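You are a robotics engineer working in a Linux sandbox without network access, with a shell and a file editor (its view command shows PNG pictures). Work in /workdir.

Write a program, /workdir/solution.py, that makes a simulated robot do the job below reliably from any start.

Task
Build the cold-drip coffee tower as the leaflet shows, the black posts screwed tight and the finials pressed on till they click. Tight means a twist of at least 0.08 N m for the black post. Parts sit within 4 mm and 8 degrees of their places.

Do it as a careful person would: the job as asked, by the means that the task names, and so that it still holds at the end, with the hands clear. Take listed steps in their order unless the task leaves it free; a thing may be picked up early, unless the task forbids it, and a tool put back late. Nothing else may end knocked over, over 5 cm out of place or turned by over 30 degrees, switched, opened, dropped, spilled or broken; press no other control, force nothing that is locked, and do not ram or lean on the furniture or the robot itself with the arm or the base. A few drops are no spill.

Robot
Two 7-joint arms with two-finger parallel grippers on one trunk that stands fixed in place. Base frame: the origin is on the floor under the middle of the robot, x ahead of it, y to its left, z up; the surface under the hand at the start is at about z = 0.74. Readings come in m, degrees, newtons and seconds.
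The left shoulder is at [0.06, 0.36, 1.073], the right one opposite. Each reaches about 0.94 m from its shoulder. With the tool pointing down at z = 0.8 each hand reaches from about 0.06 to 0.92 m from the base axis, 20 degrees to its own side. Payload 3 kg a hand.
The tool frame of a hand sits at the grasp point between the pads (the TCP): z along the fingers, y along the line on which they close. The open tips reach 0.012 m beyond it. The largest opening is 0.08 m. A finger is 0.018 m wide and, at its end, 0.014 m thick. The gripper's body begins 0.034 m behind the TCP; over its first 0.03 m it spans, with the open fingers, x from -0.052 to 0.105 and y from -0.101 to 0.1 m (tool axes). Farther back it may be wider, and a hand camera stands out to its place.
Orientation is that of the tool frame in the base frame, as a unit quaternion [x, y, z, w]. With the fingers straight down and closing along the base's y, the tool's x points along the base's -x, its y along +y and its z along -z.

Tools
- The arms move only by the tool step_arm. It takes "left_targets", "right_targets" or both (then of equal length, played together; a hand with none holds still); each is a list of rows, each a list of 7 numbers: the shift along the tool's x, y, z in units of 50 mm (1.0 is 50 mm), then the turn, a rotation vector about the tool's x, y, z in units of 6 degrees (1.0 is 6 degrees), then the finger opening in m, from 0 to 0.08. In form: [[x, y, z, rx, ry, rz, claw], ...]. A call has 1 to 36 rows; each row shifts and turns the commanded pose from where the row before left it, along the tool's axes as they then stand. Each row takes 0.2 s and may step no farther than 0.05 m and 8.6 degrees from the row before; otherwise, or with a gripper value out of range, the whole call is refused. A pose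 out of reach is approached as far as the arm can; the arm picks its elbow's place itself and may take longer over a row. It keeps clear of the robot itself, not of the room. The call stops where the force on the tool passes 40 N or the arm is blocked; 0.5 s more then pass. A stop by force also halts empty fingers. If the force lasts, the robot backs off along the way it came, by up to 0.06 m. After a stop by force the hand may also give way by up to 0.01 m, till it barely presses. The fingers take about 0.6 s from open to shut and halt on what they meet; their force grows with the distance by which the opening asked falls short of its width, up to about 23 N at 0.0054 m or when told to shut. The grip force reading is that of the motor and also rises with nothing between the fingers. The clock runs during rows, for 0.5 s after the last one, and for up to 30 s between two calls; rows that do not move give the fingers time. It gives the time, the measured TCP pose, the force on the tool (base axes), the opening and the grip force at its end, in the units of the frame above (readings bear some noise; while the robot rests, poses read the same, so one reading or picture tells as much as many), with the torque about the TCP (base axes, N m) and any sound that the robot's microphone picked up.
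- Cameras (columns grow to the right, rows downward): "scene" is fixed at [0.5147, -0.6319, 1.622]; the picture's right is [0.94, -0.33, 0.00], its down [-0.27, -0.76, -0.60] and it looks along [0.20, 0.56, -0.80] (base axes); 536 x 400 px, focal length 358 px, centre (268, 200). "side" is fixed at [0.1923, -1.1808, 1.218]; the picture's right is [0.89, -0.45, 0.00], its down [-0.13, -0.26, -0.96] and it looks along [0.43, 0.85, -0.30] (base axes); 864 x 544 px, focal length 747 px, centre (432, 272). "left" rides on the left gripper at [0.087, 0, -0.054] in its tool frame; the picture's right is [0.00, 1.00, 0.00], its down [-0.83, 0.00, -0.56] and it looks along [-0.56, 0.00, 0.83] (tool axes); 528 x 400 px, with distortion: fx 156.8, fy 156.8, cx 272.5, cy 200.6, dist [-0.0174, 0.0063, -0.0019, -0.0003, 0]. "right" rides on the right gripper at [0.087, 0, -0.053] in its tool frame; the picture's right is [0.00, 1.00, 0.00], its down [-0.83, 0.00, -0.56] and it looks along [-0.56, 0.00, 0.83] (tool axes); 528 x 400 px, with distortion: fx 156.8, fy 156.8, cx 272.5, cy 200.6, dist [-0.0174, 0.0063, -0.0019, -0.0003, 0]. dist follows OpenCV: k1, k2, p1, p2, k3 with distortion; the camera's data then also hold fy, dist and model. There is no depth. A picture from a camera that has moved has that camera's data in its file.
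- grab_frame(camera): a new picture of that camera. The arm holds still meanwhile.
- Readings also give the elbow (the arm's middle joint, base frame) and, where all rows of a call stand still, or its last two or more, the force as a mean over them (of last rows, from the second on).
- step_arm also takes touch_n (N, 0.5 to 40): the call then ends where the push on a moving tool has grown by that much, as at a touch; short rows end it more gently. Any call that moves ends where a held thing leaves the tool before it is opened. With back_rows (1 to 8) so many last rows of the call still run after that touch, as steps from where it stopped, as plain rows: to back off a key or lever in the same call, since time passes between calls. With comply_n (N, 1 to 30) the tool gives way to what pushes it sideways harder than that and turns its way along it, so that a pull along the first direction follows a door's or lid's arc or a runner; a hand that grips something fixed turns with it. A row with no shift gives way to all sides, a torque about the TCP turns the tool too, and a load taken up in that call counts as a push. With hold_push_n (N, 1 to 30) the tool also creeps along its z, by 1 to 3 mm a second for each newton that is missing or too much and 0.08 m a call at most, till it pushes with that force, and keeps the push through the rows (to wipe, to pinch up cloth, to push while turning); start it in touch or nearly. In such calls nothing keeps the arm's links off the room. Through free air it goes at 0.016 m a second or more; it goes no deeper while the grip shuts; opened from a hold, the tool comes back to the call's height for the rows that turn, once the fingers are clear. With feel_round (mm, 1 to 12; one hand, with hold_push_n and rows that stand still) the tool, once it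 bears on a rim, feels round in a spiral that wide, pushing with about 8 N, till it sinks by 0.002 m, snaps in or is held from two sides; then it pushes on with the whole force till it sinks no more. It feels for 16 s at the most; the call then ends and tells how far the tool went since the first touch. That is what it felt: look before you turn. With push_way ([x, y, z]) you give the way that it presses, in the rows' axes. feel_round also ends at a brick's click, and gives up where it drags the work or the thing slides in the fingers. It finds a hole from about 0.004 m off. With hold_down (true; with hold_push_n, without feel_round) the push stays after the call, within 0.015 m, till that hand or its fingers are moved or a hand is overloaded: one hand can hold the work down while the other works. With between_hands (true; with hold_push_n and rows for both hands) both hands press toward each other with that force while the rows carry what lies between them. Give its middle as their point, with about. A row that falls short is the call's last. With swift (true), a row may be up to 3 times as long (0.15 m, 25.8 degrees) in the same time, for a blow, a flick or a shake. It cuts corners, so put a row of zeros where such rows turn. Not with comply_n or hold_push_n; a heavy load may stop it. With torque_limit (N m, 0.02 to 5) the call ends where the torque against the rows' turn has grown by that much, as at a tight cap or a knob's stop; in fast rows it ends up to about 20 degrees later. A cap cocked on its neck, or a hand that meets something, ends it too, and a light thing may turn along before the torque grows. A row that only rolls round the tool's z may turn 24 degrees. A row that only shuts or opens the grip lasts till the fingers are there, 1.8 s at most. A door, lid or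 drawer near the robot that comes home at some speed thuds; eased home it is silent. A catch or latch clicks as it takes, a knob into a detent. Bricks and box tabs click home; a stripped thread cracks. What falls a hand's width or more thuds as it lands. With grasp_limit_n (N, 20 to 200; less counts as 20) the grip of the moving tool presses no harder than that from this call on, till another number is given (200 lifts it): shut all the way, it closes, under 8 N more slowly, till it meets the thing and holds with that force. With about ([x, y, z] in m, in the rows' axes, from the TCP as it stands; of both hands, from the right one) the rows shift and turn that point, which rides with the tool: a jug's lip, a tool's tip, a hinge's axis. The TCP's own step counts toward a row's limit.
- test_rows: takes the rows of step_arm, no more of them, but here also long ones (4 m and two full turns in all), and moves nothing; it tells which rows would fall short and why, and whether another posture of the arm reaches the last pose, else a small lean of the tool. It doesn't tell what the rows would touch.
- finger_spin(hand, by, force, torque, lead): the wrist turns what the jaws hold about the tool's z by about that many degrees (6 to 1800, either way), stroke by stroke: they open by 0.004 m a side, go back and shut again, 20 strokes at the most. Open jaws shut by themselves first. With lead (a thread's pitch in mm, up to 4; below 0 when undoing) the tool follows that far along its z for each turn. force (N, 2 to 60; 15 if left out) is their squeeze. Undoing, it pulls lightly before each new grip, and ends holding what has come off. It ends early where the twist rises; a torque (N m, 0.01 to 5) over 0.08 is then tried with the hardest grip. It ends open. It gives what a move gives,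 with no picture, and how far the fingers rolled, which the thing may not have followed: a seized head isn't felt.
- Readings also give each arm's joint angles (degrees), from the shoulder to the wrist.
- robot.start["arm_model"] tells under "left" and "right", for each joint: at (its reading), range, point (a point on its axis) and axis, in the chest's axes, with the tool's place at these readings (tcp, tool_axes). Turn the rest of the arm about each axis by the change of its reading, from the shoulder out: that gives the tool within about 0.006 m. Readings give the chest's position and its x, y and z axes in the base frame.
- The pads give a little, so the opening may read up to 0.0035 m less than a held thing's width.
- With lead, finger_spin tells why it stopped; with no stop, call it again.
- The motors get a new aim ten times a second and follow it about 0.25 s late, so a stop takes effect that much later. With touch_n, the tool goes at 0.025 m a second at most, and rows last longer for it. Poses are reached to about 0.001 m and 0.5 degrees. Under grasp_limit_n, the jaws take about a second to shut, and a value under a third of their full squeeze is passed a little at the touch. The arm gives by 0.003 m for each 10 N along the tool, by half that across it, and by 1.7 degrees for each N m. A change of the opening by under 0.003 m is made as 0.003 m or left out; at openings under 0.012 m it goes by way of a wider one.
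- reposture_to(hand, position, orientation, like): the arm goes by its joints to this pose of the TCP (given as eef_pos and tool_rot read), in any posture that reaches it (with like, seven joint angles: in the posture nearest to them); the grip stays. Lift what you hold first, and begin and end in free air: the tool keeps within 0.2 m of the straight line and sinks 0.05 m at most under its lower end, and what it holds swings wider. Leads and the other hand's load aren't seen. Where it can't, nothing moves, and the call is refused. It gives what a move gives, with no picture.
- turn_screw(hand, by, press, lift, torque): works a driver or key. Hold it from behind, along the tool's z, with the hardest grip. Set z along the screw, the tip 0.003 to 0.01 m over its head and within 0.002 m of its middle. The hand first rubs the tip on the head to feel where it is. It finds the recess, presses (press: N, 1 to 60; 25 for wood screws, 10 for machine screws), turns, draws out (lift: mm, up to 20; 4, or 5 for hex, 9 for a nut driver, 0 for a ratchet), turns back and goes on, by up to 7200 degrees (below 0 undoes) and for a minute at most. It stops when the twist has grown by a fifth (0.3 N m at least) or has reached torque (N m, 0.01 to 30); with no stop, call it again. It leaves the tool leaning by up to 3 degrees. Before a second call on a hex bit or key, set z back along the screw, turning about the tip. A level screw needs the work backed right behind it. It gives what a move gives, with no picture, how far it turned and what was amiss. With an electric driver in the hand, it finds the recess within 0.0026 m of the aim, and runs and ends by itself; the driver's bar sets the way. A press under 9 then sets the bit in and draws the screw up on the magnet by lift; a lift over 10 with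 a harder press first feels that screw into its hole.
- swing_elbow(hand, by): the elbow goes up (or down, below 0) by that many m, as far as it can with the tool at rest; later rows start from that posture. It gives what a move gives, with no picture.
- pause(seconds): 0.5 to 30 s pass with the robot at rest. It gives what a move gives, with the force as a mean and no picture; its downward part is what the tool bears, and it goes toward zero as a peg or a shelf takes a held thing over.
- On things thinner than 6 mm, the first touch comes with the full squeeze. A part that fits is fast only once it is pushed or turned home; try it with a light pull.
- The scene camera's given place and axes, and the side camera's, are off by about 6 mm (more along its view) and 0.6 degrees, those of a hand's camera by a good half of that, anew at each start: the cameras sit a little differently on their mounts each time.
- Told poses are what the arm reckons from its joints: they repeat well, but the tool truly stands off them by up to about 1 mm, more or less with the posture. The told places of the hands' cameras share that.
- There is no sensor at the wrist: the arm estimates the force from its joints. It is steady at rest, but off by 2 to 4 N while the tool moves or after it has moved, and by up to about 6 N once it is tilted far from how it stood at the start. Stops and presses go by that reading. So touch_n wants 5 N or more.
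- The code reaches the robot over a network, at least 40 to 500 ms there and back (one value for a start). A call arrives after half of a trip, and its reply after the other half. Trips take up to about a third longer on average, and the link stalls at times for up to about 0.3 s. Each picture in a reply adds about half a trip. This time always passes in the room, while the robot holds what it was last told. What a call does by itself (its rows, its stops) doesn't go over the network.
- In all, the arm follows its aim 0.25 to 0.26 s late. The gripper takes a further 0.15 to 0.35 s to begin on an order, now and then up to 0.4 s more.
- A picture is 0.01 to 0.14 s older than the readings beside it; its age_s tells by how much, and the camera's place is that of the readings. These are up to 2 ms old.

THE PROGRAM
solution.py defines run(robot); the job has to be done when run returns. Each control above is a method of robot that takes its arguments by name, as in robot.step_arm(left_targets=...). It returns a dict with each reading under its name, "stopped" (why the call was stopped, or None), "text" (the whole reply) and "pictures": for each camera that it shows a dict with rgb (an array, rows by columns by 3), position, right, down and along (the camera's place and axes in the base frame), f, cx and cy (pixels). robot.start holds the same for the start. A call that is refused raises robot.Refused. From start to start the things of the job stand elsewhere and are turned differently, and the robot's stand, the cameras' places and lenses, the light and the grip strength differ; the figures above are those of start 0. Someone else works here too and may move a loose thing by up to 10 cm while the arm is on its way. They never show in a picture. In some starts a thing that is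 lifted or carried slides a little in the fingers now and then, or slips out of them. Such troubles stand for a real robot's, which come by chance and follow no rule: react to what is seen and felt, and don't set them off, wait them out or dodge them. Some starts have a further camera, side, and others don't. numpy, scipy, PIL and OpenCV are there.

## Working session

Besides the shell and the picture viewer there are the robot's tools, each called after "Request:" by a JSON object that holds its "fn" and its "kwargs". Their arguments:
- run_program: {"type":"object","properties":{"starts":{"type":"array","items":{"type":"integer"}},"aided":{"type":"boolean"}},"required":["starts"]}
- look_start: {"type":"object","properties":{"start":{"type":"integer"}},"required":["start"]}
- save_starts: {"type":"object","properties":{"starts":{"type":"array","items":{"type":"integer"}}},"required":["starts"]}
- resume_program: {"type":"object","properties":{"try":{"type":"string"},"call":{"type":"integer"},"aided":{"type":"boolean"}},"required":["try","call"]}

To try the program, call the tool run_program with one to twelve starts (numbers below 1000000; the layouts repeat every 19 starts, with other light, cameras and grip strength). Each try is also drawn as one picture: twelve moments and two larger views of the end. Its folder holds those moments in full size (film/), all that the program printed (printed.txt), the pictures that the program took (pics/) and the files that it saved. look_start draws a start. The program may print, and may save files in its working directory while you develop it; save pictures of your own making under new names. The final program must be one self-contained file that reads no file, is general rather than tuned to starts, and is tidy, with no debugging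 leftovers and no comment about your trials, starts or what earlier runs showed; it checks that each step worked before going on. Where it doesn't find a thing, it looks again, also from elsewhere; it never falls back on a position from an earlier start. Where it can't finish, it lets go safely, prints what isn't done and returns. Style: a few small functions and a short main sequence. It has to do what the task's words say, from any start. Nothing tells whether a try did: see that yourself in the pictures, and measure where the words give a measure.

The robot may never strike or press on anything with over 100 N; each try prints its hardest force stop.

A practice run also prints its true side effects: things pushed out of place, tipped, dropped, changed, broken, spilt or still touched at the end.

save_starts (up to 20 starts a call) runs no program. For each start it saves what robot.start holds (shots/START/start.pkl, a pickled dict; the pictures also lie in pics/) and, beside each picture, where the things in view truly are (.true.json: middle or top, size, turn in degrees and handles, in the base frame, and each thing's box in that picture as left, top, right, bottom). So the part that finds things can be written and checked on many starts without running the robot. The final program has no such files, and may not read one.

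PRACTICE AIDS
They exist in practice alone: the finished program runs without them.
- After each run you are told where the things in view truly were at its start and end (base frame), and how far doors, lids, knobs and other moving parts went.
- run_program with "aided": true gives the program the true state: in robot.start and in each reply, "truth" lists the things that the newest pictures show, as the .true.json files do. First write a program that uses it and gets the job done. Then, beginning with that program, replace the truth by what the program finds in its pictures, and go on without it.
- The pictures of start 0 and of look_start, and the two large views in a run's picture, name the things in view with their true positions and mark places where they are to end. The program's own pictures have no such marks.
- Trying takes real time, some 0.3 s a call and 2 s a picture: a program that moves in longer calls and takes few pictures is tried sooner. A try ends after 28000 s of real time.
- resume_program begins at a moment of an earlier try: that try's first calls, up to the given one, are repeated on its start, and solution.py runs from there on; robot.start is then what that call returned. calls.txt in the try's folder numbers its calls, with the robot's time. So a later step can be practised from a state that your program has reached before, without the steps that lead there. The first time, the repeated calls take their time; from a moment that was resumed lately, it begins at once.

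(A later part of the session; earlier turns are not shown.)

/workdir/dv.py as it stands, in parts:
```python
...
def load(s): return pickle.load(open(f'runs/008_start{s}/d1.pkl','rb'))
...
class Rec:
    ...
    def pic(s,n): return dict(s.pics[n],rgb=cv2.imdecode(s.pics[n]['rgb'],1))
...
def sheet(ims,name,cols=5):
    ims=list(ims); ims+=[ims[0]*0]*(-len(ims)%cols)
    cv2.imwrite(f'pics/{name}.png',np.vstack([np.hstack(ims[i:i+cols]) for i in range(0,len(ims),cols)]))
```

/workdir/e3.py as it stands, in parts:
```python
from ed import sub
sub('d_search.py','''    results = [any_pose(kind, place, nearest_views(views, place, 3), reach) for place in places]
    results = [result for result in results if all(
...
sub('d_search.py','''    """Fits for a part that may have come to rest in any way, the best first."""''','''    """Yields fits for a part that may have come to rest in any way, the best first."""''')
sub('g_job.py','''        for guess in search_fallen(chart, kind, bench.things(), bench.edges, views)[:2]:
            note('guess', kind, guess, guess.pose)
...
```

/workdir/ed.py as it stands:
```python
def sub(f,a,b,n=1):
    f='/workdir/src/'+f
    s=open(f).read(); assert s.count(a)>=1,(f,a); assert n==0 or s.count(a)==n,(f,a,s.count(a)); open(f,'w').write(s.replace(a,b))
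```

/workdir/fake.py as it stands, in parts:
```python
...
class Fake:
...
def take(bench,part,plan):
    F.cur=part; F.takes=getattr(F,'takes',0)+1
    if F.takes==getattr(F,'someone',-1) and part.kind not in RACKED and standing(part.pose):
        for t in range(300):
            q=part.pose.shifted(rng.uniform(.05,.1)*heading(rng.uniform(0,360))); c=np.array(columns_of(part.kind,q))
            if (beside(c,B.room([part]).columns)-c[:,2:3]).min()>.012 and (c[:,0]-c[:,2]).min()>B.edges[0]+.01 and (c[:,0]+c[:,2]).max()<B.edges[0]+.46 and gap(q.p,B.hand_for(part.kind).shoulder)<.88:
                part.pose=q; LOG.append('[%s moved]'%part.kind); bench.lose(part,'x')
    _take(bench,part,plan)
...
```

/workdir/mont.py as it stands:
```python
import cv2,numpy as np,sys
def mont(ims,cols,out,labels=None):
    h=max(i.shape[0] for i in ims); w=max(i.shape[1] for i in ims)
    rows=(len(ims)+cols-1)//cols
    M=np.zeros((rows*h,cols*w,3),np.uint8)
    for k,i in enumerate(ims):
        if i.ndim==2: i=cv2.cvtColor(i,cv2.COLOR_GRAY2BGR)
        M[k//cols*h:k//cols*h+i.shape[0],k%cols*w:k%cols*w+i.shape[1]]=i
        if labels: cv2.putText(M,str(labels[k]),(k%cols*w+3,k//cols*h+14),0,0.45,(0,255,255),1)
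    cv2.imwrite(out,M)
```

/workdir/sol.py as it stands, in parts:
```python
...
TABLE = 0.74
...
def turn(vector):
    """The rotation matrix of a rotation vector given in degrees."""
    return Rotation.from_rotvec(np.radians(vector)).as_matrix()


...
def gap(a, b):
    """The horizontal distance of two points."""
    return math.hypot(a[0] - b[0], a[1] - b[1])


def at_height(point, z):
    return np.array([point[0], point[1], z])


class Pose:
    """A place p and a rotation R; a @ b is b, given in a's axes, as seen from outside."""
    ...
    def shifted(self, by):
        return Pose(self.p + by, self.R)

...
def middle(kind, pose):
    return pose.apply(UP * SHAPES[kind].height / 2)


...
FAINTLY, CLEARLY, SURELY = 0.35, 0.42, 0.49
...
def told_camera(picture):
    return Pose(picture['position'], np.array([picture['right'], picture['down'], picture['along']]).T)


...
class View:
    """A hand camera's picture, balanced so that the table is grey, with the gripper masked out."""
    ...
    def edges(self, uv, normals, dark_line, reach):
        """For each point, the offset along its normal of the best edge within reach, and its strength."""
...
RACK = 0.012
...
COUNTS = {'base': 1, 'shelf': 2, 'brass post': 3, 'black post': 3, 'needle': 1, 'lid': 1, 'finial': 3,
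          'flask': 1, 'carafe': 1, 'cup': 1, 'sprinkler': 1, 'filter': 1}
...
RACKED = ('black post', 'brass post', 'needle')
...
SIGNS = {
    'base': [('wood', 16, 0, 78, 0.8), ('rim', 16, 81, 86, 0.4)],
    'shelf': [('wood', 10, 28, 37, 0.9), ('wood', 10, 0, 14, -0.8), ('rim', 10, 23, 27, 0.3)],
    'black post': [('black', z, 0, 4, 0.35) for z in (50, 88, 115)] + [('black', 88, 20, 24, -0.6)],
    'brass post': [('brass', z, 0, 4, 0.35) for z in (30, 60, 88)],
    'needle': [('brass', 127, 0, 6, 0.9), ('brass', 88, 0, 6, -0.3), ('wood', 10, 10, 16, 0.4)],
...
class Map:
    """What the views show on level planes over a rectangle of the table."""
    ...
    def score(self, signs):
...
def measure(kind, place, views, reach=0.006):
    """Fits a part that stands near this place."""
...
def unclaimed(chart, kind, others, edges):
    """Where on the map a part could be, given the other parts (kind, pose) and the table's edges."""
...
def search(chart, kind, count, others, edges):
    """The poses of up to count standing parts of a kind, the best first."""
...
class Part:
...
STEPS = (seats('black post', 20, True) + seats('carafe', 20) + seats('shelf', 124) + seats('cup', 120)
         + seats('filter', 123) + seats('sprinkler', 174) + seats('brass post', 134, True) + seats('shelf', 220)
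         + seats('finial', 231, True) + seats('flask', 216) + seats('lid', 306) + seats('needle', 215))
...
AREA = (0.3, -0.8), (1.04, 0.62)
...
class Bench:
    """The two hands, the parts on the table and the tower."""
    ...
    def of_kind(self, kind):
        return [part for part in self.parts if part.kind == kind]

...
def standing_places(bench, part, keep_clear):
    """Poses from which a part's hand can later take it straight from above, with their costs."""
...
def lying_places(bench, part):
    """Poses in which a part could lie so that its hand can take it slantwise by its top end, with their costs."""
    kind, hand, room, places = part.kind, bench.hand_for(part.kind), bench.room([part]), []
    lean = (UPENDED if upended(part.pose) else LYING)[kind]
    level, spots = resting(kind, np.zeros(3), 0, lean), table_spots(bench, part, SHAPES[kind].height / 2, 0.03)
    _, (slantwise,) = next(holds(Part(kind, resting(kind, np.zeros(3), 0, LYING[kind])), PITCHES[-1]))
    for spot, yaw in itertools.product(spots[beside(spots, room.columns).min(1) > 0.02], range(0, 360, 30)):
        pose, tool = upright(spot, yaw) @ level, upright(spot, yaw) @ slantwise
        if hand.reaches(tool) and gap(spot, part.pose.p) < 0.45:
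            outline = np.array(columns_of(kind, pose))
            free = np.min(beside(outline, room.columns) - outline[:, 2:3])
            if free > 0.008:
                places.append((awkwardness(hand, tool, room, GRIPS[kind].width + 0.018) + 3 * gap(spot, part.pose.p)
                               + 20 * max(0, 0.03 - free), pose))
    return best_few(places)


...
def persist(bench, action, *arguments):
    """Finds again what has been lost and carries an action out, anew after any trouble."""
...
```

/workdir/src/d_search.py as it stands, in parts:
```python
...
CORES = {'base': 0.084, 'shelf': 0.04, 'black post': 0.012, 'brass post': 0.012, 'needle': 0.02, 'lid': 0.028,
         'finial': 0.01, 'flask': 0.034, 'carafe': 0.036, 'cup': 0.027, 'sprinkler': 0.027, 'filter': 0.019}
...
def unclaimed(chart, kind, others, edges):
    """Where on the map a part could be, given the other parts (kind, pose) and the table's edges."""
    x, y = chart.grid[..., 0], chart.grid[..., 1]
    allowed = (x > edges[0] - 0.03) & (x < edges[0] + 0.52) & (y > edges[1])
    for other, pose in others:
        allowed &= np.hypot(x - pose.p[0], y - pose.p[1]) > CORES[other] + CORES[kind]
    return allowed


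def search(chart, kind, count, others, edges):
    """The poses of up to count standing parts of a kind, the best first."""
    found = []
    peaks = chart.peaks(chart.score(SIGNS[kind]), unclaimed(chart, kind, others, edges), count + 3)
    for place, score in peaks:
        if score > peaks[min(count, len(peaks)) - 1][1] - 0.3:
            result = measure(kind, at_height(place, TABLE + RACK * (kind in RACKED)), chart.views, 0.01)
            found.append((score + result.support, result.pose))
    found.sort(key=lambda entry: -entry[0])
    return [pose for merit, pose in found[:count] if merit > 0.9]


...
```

View /workdir/runs/018_start174/film.png

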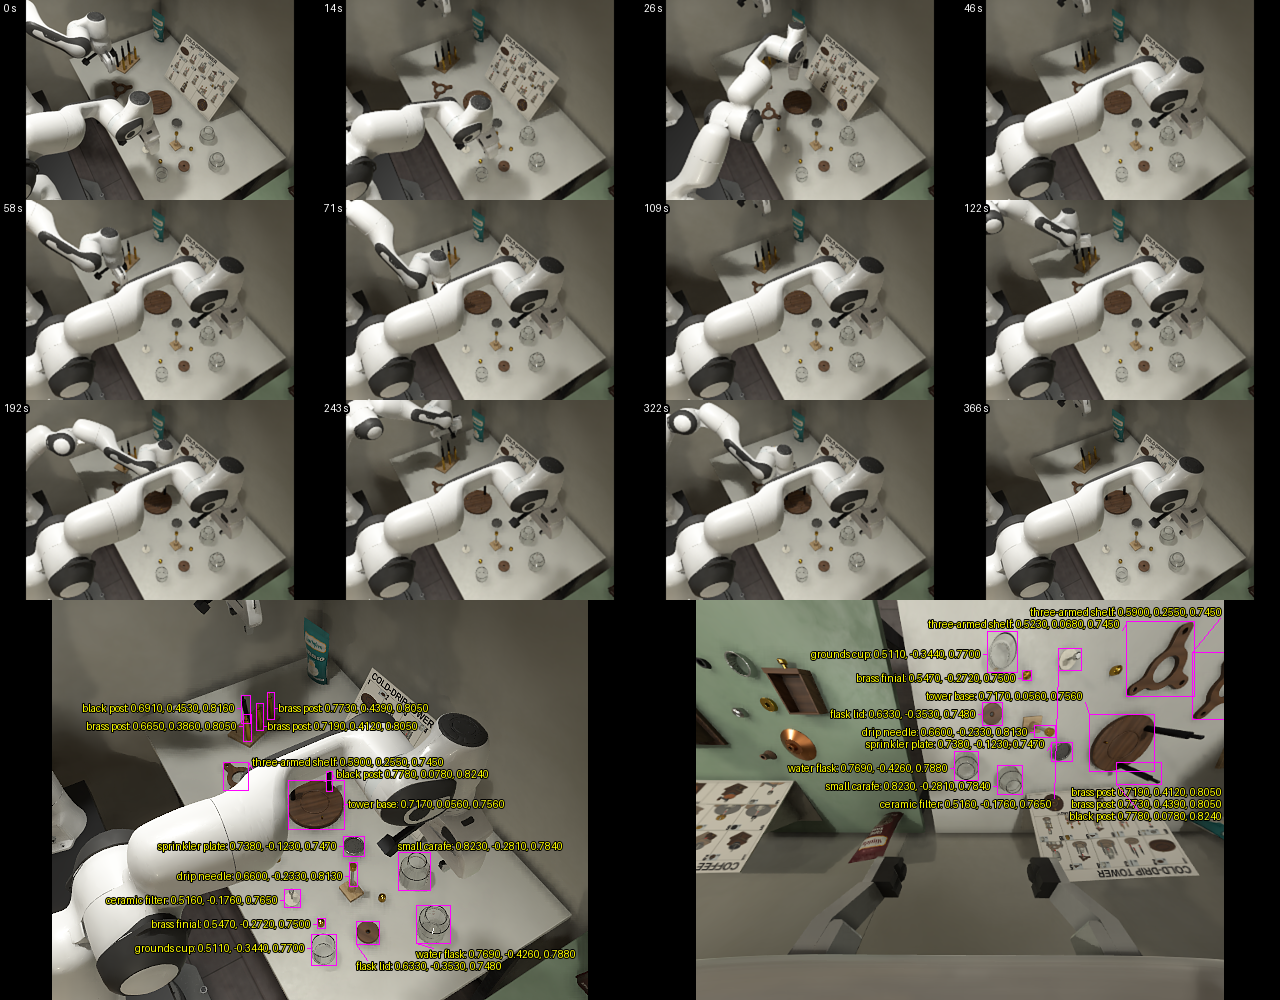

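```bash
cd /workdir && cat > t58.py <<'E'
# replay the survey's search on recorded pictures
from dv import *
import sys,glob,sol
def views_of(R):
    out=[]
    import re
    n=max(f[0] for f in R.fits if f[1]=='calib')+1
    L=[l for l in open(R.dir+'/log.txt') if ' survey ' in l][0]
    v=[np.array([float(x) for x in re.findall(r'-?\d+\.?\d*(?:e[-+]?\d+)?',a)]) for a in re.findall(r'array\(\[(.*?)\]',L)]
    M={'left':(Pose(v[0]/1e3,turn(v[1])),v[2]/1e3),'right':(Pose(v[3]/1e3,turn(v[4])),v[5]/1e3)}
    for k in range(n):
        c=R.pic(k); m,o=M[c['side']]; out.append(View(c,told_camera(c).shifted(-o)@m,Pose(*c['tool']),c['open']))
    return out
def rec(run):
    R=Rec(run); R.dir=glob.glob(f'runs/{run}*')[-1]; return R
if __name__=='__main__':
    R=rec(sys.argv[1]); V=views_of(R); st=R.R['states']['survey']; edges=st['edges']
    chart=Map(V,*AREA); things=[]
    for kind,count in COUNTS.items():
        if kind in sys.argv[2:]:
            peaks=chart.peaks(chart.score(SIGNS[kind]),unclaimed(chart,kind,things,edges),count+5)
            for p,s in peaks:
                r=measure(kind,at_height(p,TABLE+RACK*(kind in RACKED)),V,.01); print(kind,p[:2]*1e3,'%.2f %.2f'%(s,r.support),r.pose.p*1e3)
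            cv2.imwrite('pics/b.png',cv2.resize((chart.score(SIGNS[kind]).clip(0,1)*255).astype(np.uint8)[::-1,::-1],None,fx=2,fy=2))
        things+=[(k,Pose(p,r)) for k,p,r in st['parts'] if k==kind]
    sheet([V[k].picture['rgb'][...,::-1] for k in (11,12,13,14,0,3)],'a',3)
E
python t58.py 018_start174 'black post'
```

```text
black post [642. 434.] 0.95 0.84 [643.4  433.29 752.  ]
black post [ 440. -568.] 0.94 0.30 [ 440.52 -571.12  752.  ]
black post [754. 490.] 0.93 0.72 [750.84 485.73 752.  ]
black post [782. 468.] 0.59 0.30 [778.38 456.56 752.  ]
black post [694. 460.] 0.57 0.71 [697.31 459.57 752.  ]
black post [774. 486.] 0.57 0.28 [770.93 494.2  752.  ]
black post [396. 448.] 0.49 0.09 [401.91 456.25 752.  ]
black post [404. 424.] 0.48 0.14 [402.59 420.48 752.  ]
```

View /workdir/pics/a.png

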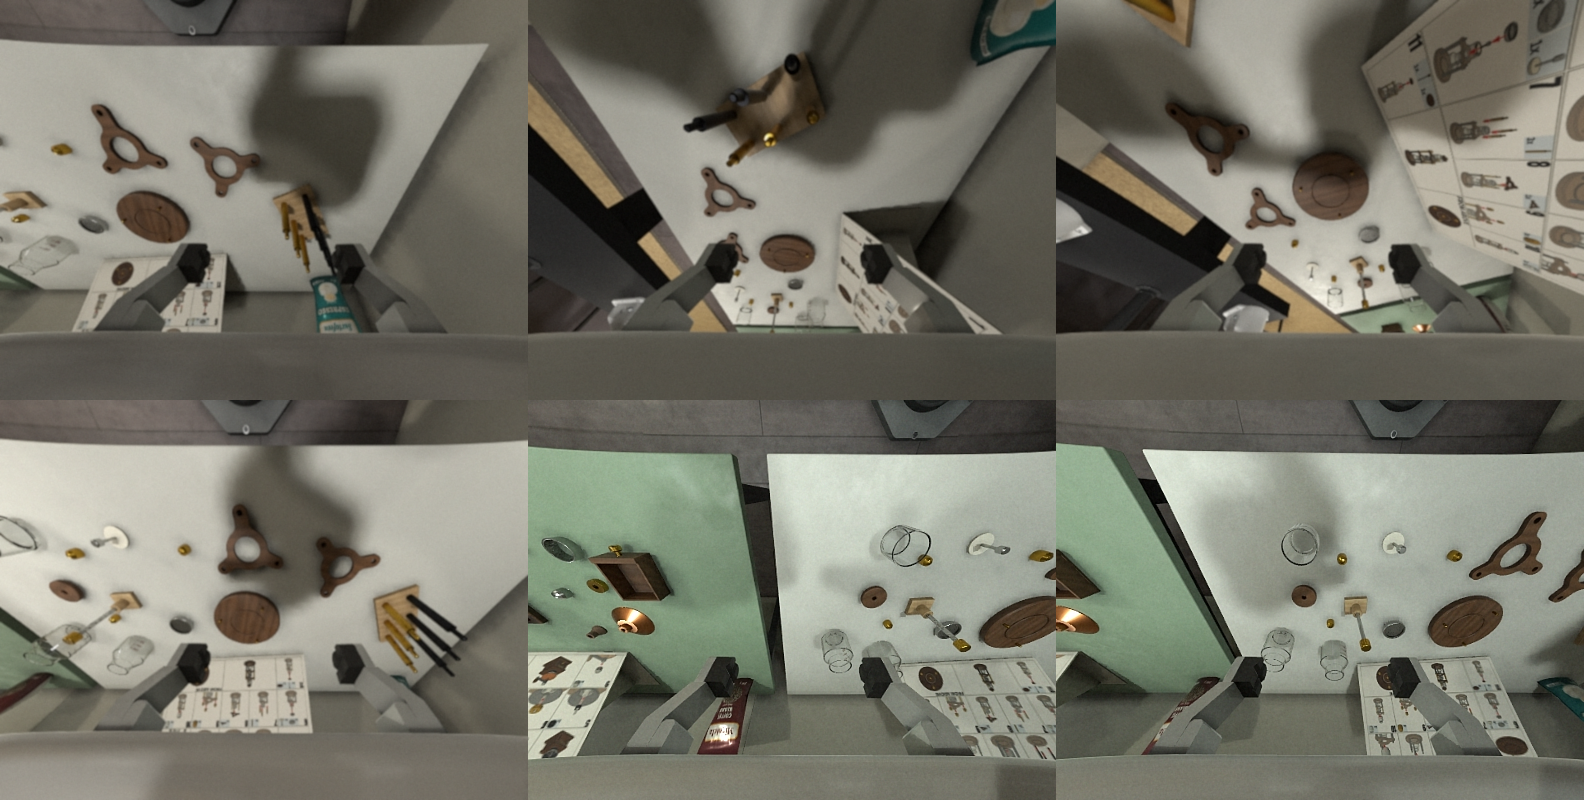

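```bash
cd /workdir && cat > t59.py <<'E'
from t58 import *
import os
os.makedirs('cand',exist_ok=True)
for run in sys.argv[1:]:
    try:
        R=rec(run); V=views_of(R); st=R.R['states']['survey']; edges=st['edges']
    except Exception as e: print(run,'skip',e); continue
    chart=Map(V,*AREA); things=[]; out=[]
    known=[(k,Pose(p,r)) for k,p,r in st['parts']]
    if '174' in run: known=[(k,Pose([.697,.4595,.752]) if k=='black post' and p.p[1]<0 else p) for k,p in known]
    for kind,count in COUNTS.items():
        peaks=chart.peaks(chart.score(SIGNS[kind]),unclaimed(chart,kind,things,edges),count+3)
        for p,s in peaks:
            r=measure(kind,at_height(p,TABLE+RACK*(kind in RACKED)),V,.01)
            d=min([gap(r.pose.p,q.p) for k,q in known if k==kind],default=9); near=min(known,key=lambda t:gap(t[1].p,r.pose.p))
            out.append((run,kind,s,r.support,d,r.pose.p,near[0],gap(near[1].p,r.pose.p),r.pose.p[1]-edges[1]))
        things+=[t for t in known if t[0]==kind]
    pickle.dump(out,open(f'cand/{run}.pkl','wb'))
E
export OMP_NUM_THREADS=1; L=($(ls runs | grep -E '^01[5-8]')); n=${#L[@]}; (python t59.py ${L[@]:0:n/2} > o0.txt 2>&1 & python t59.py ${L[@]:n/2} > o1.txt 2>&1; wait); cat o0.txt o1.txt; ls cand | wc -l
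```

```text
42
```

View /workdir/runs/018_start170/film.png

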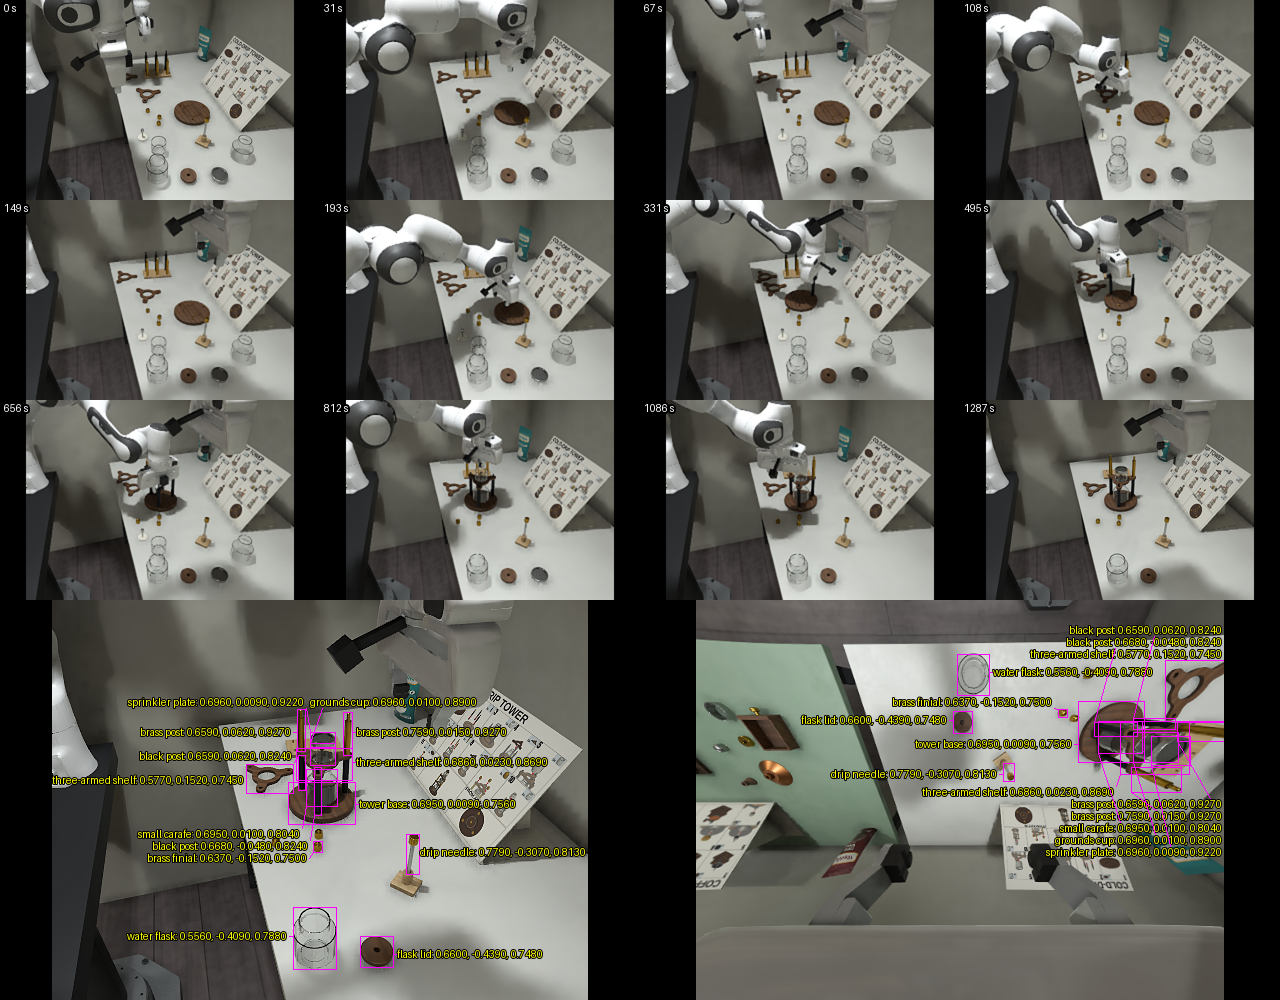

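```bash
cd /workdir && cat > t60.py <<'E'
import pickle,glob,numpy as np
from sol import COUNTS
A=[e for f in glob.glob('cand/*.pkl') for e in pickle.load(open(f,'rb'))]
for k in COUNTS:
    E=[e for e in A if e[1]==k]; T=[e for e in E if e[4]<.006]; F=[e for e in E if e[4]>=.006]
    # duplicates: several peaks that lead to the same part
    best={}
    for e in T:
        key=(e[0],tuple((e[5][:2]/.03).round())); best.setdefault(e[0],[])
        if all(np.linalg.norm(e[5]-o[5])>.01 for o in best[e[0]]): best[e[0]].append(e)
    T1=[e for v in best.values() for e in v]
    print('%-10s true n=%d dup=%d score %.2f/%.2f sup %.2f/%.2f'%(k,len(T1),len(T)-len(T1),min(e[2] for e in T1),np.median([e[2] for e in T1]),min(e[3] for e in T1),np.median([e[3] for e in T1])),'| false sup max',[(round(e[2],2),round(e[3],2),e[6],int(e[7]*1e3)) for e in sorted(F,key=lambda e:-e[3])[:3]])
    for w in (1,1.5,2,3):
        m=[min(e[2]+w*e[3] for e in v)-max([e[2]+w*e[3] for e in F if e[0]==r],default=0) for r,v in best.items()]
        print('      w',w,'margin %.2f %.2f'%tuple(np.sort(m)[:2]/(1+w)),'true min %.2f false max %.2f'%(min(e[2]+w*e[3] for e in T1)/(1+w),max([e[2]+w*e[3] for e in F],default=0)/(1+w)),end=';')
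    print()
E
python t60.py
```

```text
base       true n=42 dup=0 score 1.01/1.09 sup 0.79/0.83 | false sup max [(0.41, 0.31, 'black post', 10), (0.45, 0.31, 'brass post', 22), (0.42, 0.31, 'brass post', 16)]
      w 1 margin 0.55 0.57 true min 0.91 false max 0.38;      w 1.5 margin 0.54 0.55 true min 0.89 false max 0.36;      w 2 margin 0.54 0.55 true min 0.87 false max 0.35;      w 3 margin 0.53 0.53 true min 0.85 false max 0.34;
shelf      true n=84 dup=0 score 0.92/1.09 sup 0.62/0.82 | false sup max [(0.47, 0.3, 'brass post', 23), (0.45, 0.3, 'brass post', 20), (0.41, 0.3, 'brass post', 21)]
      w 1 margin 0.50 0.51 true min 0.85 false max 0.39;      w 1.5 margin 0.48 0.51 true min 0.81 false max 0.37;      w 2 margin 0.47 0.49 true min 0.78 false max 0.36;      w 3 margin 0.46 0.46 true min 0.74 false max 0.34;
brass post true n=126 dup=0 score 0.88/1.05 sup 0.58/0.75 | false sup max [(0.33, 0.58, 'black post', 0), (0.47, 0.55, 'black post', 0), (0.54, 0.54, 'black post', 0)]
      w 1 margin 0.27 0.31 true min 0.79 false max 0.59;      w 1.5 margin 0.28 0.30 true min 0.77 false max 0.55;      w 2 margin 0.26 0.28 true min 0.74 false max 0.54;      w 3 margin 0.20 0.24 true min 0.70 false max 0.54;
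black post true n=126 dup=0 score 0.57/0.88 sup 0.53/0.74 | false sup max [(0.77, 0.39, 'black post', 16), (0.82, 0.36, 'flask', 237), (0.9, 0.33, 'cup', 239)]
      w 1 margin 0.02 0.05 true min 0.64 false max 0.62;      w 1.5 margin 0.10 0.10 true min 0.65 false max 0.56;      w 2 margin 0.14 0.15 true min 0.63 false max 0.52;      w 3 margin 0.18 0.18 true min 0.61 false max 0.48;
needle     true n=42 dup=0 score 1.16/1.25 sup 0.40/0.53 | false sup max [(0.89, 0.47, 'black post', 21), (0.79, 0.4, 'brass post', 22), (0.86, 0.34, 'black post', 33)]
      w 1 margin 0.23 0.26 true min 0.82 false max 0.68;      w 1.5 margin 0.20 0.25 true min 0.73 false max 0.64;      w 2 margin 0.18 0.24 true min 0.68 false max 0.61;      w 3 margin 0.15 0.19 true min 0.61 false max 0.58;
lid        true n=42 dup=0 score 1.00/1.07 sup 0.63/0.78 | false sup max [(0.31, 0.78, 'sprinkler', 0), (0.33, 0.71, 'sprinkler', 0), (0.3, 0.69, 'sprinkler', 0)]
      w 1 margin 0.35 0.35 true min 0.84 false max 0.57;      w 1.5 margin 0.31 0.33 true min 0.80 false max 0.59;      w 2 margin 0.26 0.29 true min 0.78 false max 0.62;      w 3 margin 0.20 0.23 true min 0.75 false max 0.66;
finial     true n=126 dup=0 score 0.86/1.05 sup 0.56/0.83 | false sup max [(0.67, 0.54, 'black post', 97), (0.27, 0.52, 'black post', 18), (0.77, 0.52, 'black post', 129)]
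      w 1 margin 0.31 0.37 true min 0.71 false max 0.64;      w 1.5 margin 0.32 0.34 true min 0.68 false max 0.62;      w 2 margin 0.32 0.32 true min 0.66 false max 0.60;      w 3 margin 0.28 0.29 true min 0.63 false max 0.58;
flask      true n=42 dup=0 score 0.76/0.92 sup 0.39/0.63 | false sup max [(0.64, 0.3, 'carafe', 5), (0.58, 0.3, 'cup', 132), (0.65, 0.29, 'carafe', 6)]
      w 1 margin 0.19 0.21 true min 0.63 false max 0.57;      w 1.5 margin 0.17 0.25 true min 0.58 false max 0.50;      w 2 margin 0.16 0.27 true min 0.55 false max 0.46;      w 3 margin 0.14 0.28 true min 0.51 false max 0.40;
carafe     true n=42 dup=0 score 0.78/0.86 sup 0.51/0.61 | false sup max [(0.49, 0.28, 'sprinkler', 178), (0.41, 0.21, 'filter', 108), (0.48, 0.2, 'cup', 142)]
      w 1 margin 0.25 0.27 true min 0.67 false max 0.49;      w 1.5 margin 0.31 0.34 true min 0.65 false max 0.40;      w 2 margin 0.35 0.36 true min 0.63 false max 0.35;      w 3 margin 0.37 0.37 true min 0.60 false max 0.33;
cup        true n=42 dup=0 score 0.70/0.79 sup 0.48/0.68 | false sup max [(0.44, 0.34, 'flask', 137), (0.58, 0.31, 'carafe', 183), (0.53, 0.31, 'sprinkler', 171)]
      w 1 margin 0.14 0.19 true min 0.61 false max 0.51;      w 1.5 margin 0.21 0.27 true min 0.58 false max 0.43;      w 2 margin 0.25 0.27 true min 0.56 false max 0.40;      w 3 margin 0.26 0.27 true min 0.54 false max 0.38;
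sprinkler  true n=42 dup=0 score 0.68/0.91 sup 0.36/0.52 | false sup max [(0.33, 0.27, 'shelf', 150), (0.41, 0.24, 'black post', 59), (0.36, 0.22, 'shelf', 151)]
      w 1 margin 0.27 0.30 true min 0.52 false max 0.38;      w 1.5 margin 0.26 0.29 true min 0.49 false max 0.34;      w 2 margin 0.25 0.28 true min 0.47 false max 0.32;      w 3 margin 0.24 0.26 true min 0.44 false max 0.29;
filter     true n=42 dup=0 score 0.57/0.83 sup 0.47/0.62 | false sup max [(0.3, 0.32, 'shelf', 151), (0.35, 0.29, 'shelf', 152), (0.4, 0.23, 'black post', 41)]
      w 1 margin 0.16 0.16 true min 0.54 false max 0.41;      w 1.5 margin 0.20 0.21 true min 0.53 false max 0.37;      w 2 margin 0.24 0.24 true min 0.52 false max 0.35;      w 3 margin 0.27 0.27 true min 0.51 false max 0.32;
```

```bash
cd /workdir && python - <<'E'
from ed import sub
sub('d_search.py','''    found = []
    peaks = chart.peaks(chart.score(SIGNS[kind]), unclaimed(chart, kind, others, edges), count + 3)
    for place, score in peaks:
        if score > peaks[min(count, len(peaks)) - 1][1] - 0.3:
            result = measure(kind, at_height(place, TABLE + RACK * (kind in RACKED)), chart.views, 0.01)
            found.append((score + result.support, result.pose))
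    found.sort(key=lambda entry: -entry[0])
    return [pose for merit, pose in found[:count] if merit > 0.9]
''','''    candidates, found = [], []
    for place, score in chart.peaks(chart.score(SIGNS[kind]), unclaimed(chart, kind, others, edges), count + 3):
        result = measure(kind, at_height(place, TABLE + RACK * (kind in RACKED)), chart.views, 0.01)
        if result.support > FAINTLY and score > 0.45:
            candidates.append((score + 2 * result.support, result.pose))
    for _, pose in sorted(candidates, key=lambda candidate: -candidate[0]):
        if all(gap(pose.p, other.p) > 2 * CORES[kind] for other in found):
            found.append(pose)
    return found[:count]
''')
sub('d_search.py','(x < edges[0] + 0.52) & (y > edges[1])','(x < edges[0] + 0.52) & (y > edges[1] + 0.01)')
E
cat > t61.py <<'E'
from fake import *
R=Rec(sys.argv[1]); print(list(R.R['states'])); st=[v for k,v in R.R['states'].items() if k==eval(sys.argv[2])][0]
parts=[Part(k,Pose(p,r)) for k,p,r in st['parts']]
F=Fake(pickle.load(open('shots/0/start.pkl','rb'))); B=F.b=Bench(F); F.cur=None; F.bad={}; F.flying=False; F.cpu=0
B.base=parts[0]; B.parts=parts[1:]; B.edges=st['edges']; B.fixtures=st['fixtures']; B.walls=st['walls']; B.built=list(STEPS[:st['built']])
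n=st['built']; part=B.of_kind(STEPS[n][0])[0]; print(B.edges,part.pose.p*1e3,part.pose.yaw,part.pose.lean)
def note(tag,kind,*a):
    if a and isinstance(a[0],Plan):
        p=a[0]; print(tag,kind,'%.2f'%p.cost,p.hand and p.hand.side,*(('take',p.take.p*1e3,'yaw %.0f pitch %.0f'%(p.take.yaw,180-p.take.lean),'put',p.put.p*1e3,'yaw %.0f pitch %.0f'%(p.put.yaw,180-p.put.lean)) if p.take and p.put else ()))
sol.note=note
print([(round(c,1),(middle(part.kind,p)*1e3).round(),round(p.yaw)) for c,p in lying_places(B,part)])
print([(round(c,1),(p.p*1e3).round()) for c,p in standing_places(B,part,())])
sol.persist(B,sol.install,n); print(F.bad)
E
sh build.sh; python t61.py 018_start170 '(10,322)'
```

```text
['survey', (0, 43), (0, 67), (1, 113), (2, 130), (3, 161), (4, 188), (5, 205), (6, 220), (7, 237), (7, 258), (8, 272), (9, 288), (9, 308), (10, 322)]
(np.float32(0.488), np.float32(-0.714), np.float32(0.52)) [738. 188. 748.] -118.21749345639915 89.71676885339468
[(np.float64(1.6), array([563.,  21., 748.]), -120), (np.float64(2.2), array([ 563., -219.,  748.]), -150), (np.float64(2.3), array([ 563., -159.,  748.]), -150), (np.float64(3.9), array([ 593., -129.,  748.]), -120), (np.float64(6.4), array([773., 141., 748.]), 90), (np.float64(14.3), array([563., -39., 748.]), -120)]
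[(np.float64(0.2), array([593., 301., 740.])), (np.float64(0.4), array([693., 201., 740.])), (np.float64(0.4), array([533., 301., 740.])), (np.float64(0.4), array([633., 241., 740.])), (np.float64(0.5), array([793., 181., 740.])), (np.float64(0.6), array([ 553., -199.,  740.]))]
plan brass post inf None
aside brass post 0.43 left take [728. 170. 755.] yaw 62 pitch 14 put [ 591. -142.  755.] yaw 30 pitch 14Traceback (most recent call last):
  File "/workdir/t61.py", line 13, in <module>
    sol.persist(B,sol.install,n); print(F.bad)
    ~~~~~~~~~~~^^^^^^^^^^^^^^^^^
  File "/workdir/sol.py", line 1844, in persist
    return action(bench, *arguments)
  File "/workdir/sol.py", line 1809, in install
    carry(bench, *make_ready(bench, number), GRIPS[kind].entry + 0.012)
                  ~~~~~~~~~~^^^^^^^^^^^^^^^
  File "/workdir/sol.py", line 1719, in make_ready
    move_aside(bench, part)
    ~~~~~~~~~~^^^^^^^^^^^^^
  File "/workdir/sol.py", line 1545, in move_aside
    carry(bench, part, plan, 0.02 if standing(part.pose) else 0.04)
    ~~~~~^^^^^^^^^^^^^^^^^^^^^^^^^^^^^^^^^^^^^^^^^^^^^^^^^^^^^^^^^^
  File "/workdir/sol.py", line 1411, in carry
    take(bench, part, plan)
    ~~~~^^^^^^^^^^^^^^^^^^^
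  File "/workdir/fake.py", line 29, in take
    F.cur=part; F.takes=getattr(F,'takes',0)+1
    ^
NameError: name 'F' is not defined
```

```bash
cd /workdir && for d in runs/01[23468]*; do n=$(grep -c -E 'left the tool|has slipped' $d/log.txt); [ $n -gt 0 ] && { echo -n "${d#runs/}: "; grep -E 'left the tool|has slipped| found .* sup 0\.[5-9]|thud|DROP' $d/log.txt | sed -E 's/.*stopped in row ([0-9]+).*left the tool.*/L\1/; s/Trying again: the (.*) has slipped.*/\1/; s/.*thud.*/thud/; s/.* found .*lean ([0-9]+).*/(lean \1);/; s/.* found .*/(up);/' | tr '\n' ' '; echo; }; done
```

```text
012_start105: thud thud thud thud DROP lid h 83 side 0 moved 51 tilt 0 z [0.74, 0.756]  pics 21 thud thud L3 DROP needle h 195 side 0 None  pics 31 thud thud thud thud thud thud thud thud 
014_start60: (up); L4 finial (lean 90); (up); (up); 
014_start63: (up); black post (up); 
014_start73: black post (up); L6 brass post (lean 90); 
014_start75: (up); L6 shelf (lean 2); (up); 
016_start154: (up); L8 filter (up); 
016_start155: black post (up); L12 black post (up); (up); brass post (up); L11 brass post (lean 81); (up); (up); 
016_start160: L6 filter (up); L4 finial (lean 91); thud (up); thud (lean 90); L6 finial (up); thud (up); 
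016_start162: (up); (up); (up); (up); L9 finial (lean 91); L4 finial (lean 90); 
018_start167: black post (up); 
018_start169: (up); L4 shelf (up); 
018_start170: L4 shelf (up); (up); L6 sprinkler (up); L5 brass post (lean 90); L5 brass post thud 
018_start172: (up); L4 carafe (up); L4 cup (up); L7 cup (lean 88); (up); (up); L4 needle (up); L4 needle (up); 
018_start173: (up); brass post (up); 
```

```bash
cd /workdir && python - <<'E'
from ed import sub
sub('g_job.py','''                               + 20 * max(0, 0.03 - free), pose))''','''                               + 20 * max(0, 0.03 - free) + 12 * max(0, bench.edges[0] + 0.2 - spot[0]), pose))''')
E
sh build.sh; cat > t62.py <<'E'
from t58 import *
import sol
for run in sys.argv[1:]:
    R=rec(run); V=views_of(R); st=R.R['states']['survey']; edges=st['edges']; t0=time.time()
    chart=Map(V,*AREA); things=[]
    for kind,count in COUNTS.items(): things+=[(kind,p) for p in search(chart,kind,count,things,edges)]
    known=[(k,Pose(p,r)) for k,p,r in st['parts']]
    print(run,len(things),'%.0fs'%(time.time()-t0),[(k,p.p*1e3) for k,p in things if min(gap(p.p,q.p) for j,q in known if j==k)>.003])
E
export OMP_NUM_THREADS=1; (python t62.py 018_start174 018_start164 018_start171 016_start152 016_start153 > o0.txt & python t62.py 018_start168 016_start155 016_start158 016_start160 017_start1003 > o1.txt; wait); cat o0.txt o1.txt
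```

```text
018_start174 19 11s [('black post', array([697.31, 459.57, 752.  ]))]
018_start164 19 11s []
018_start171 19 10s []
016_start152 19 10s []
016_start153 19 10s []
018_start168 19 11s []
016_start155 19 10s []
016_start158 19 10s []
016_start160 19 10s []
017_start1003 19 10s []
```

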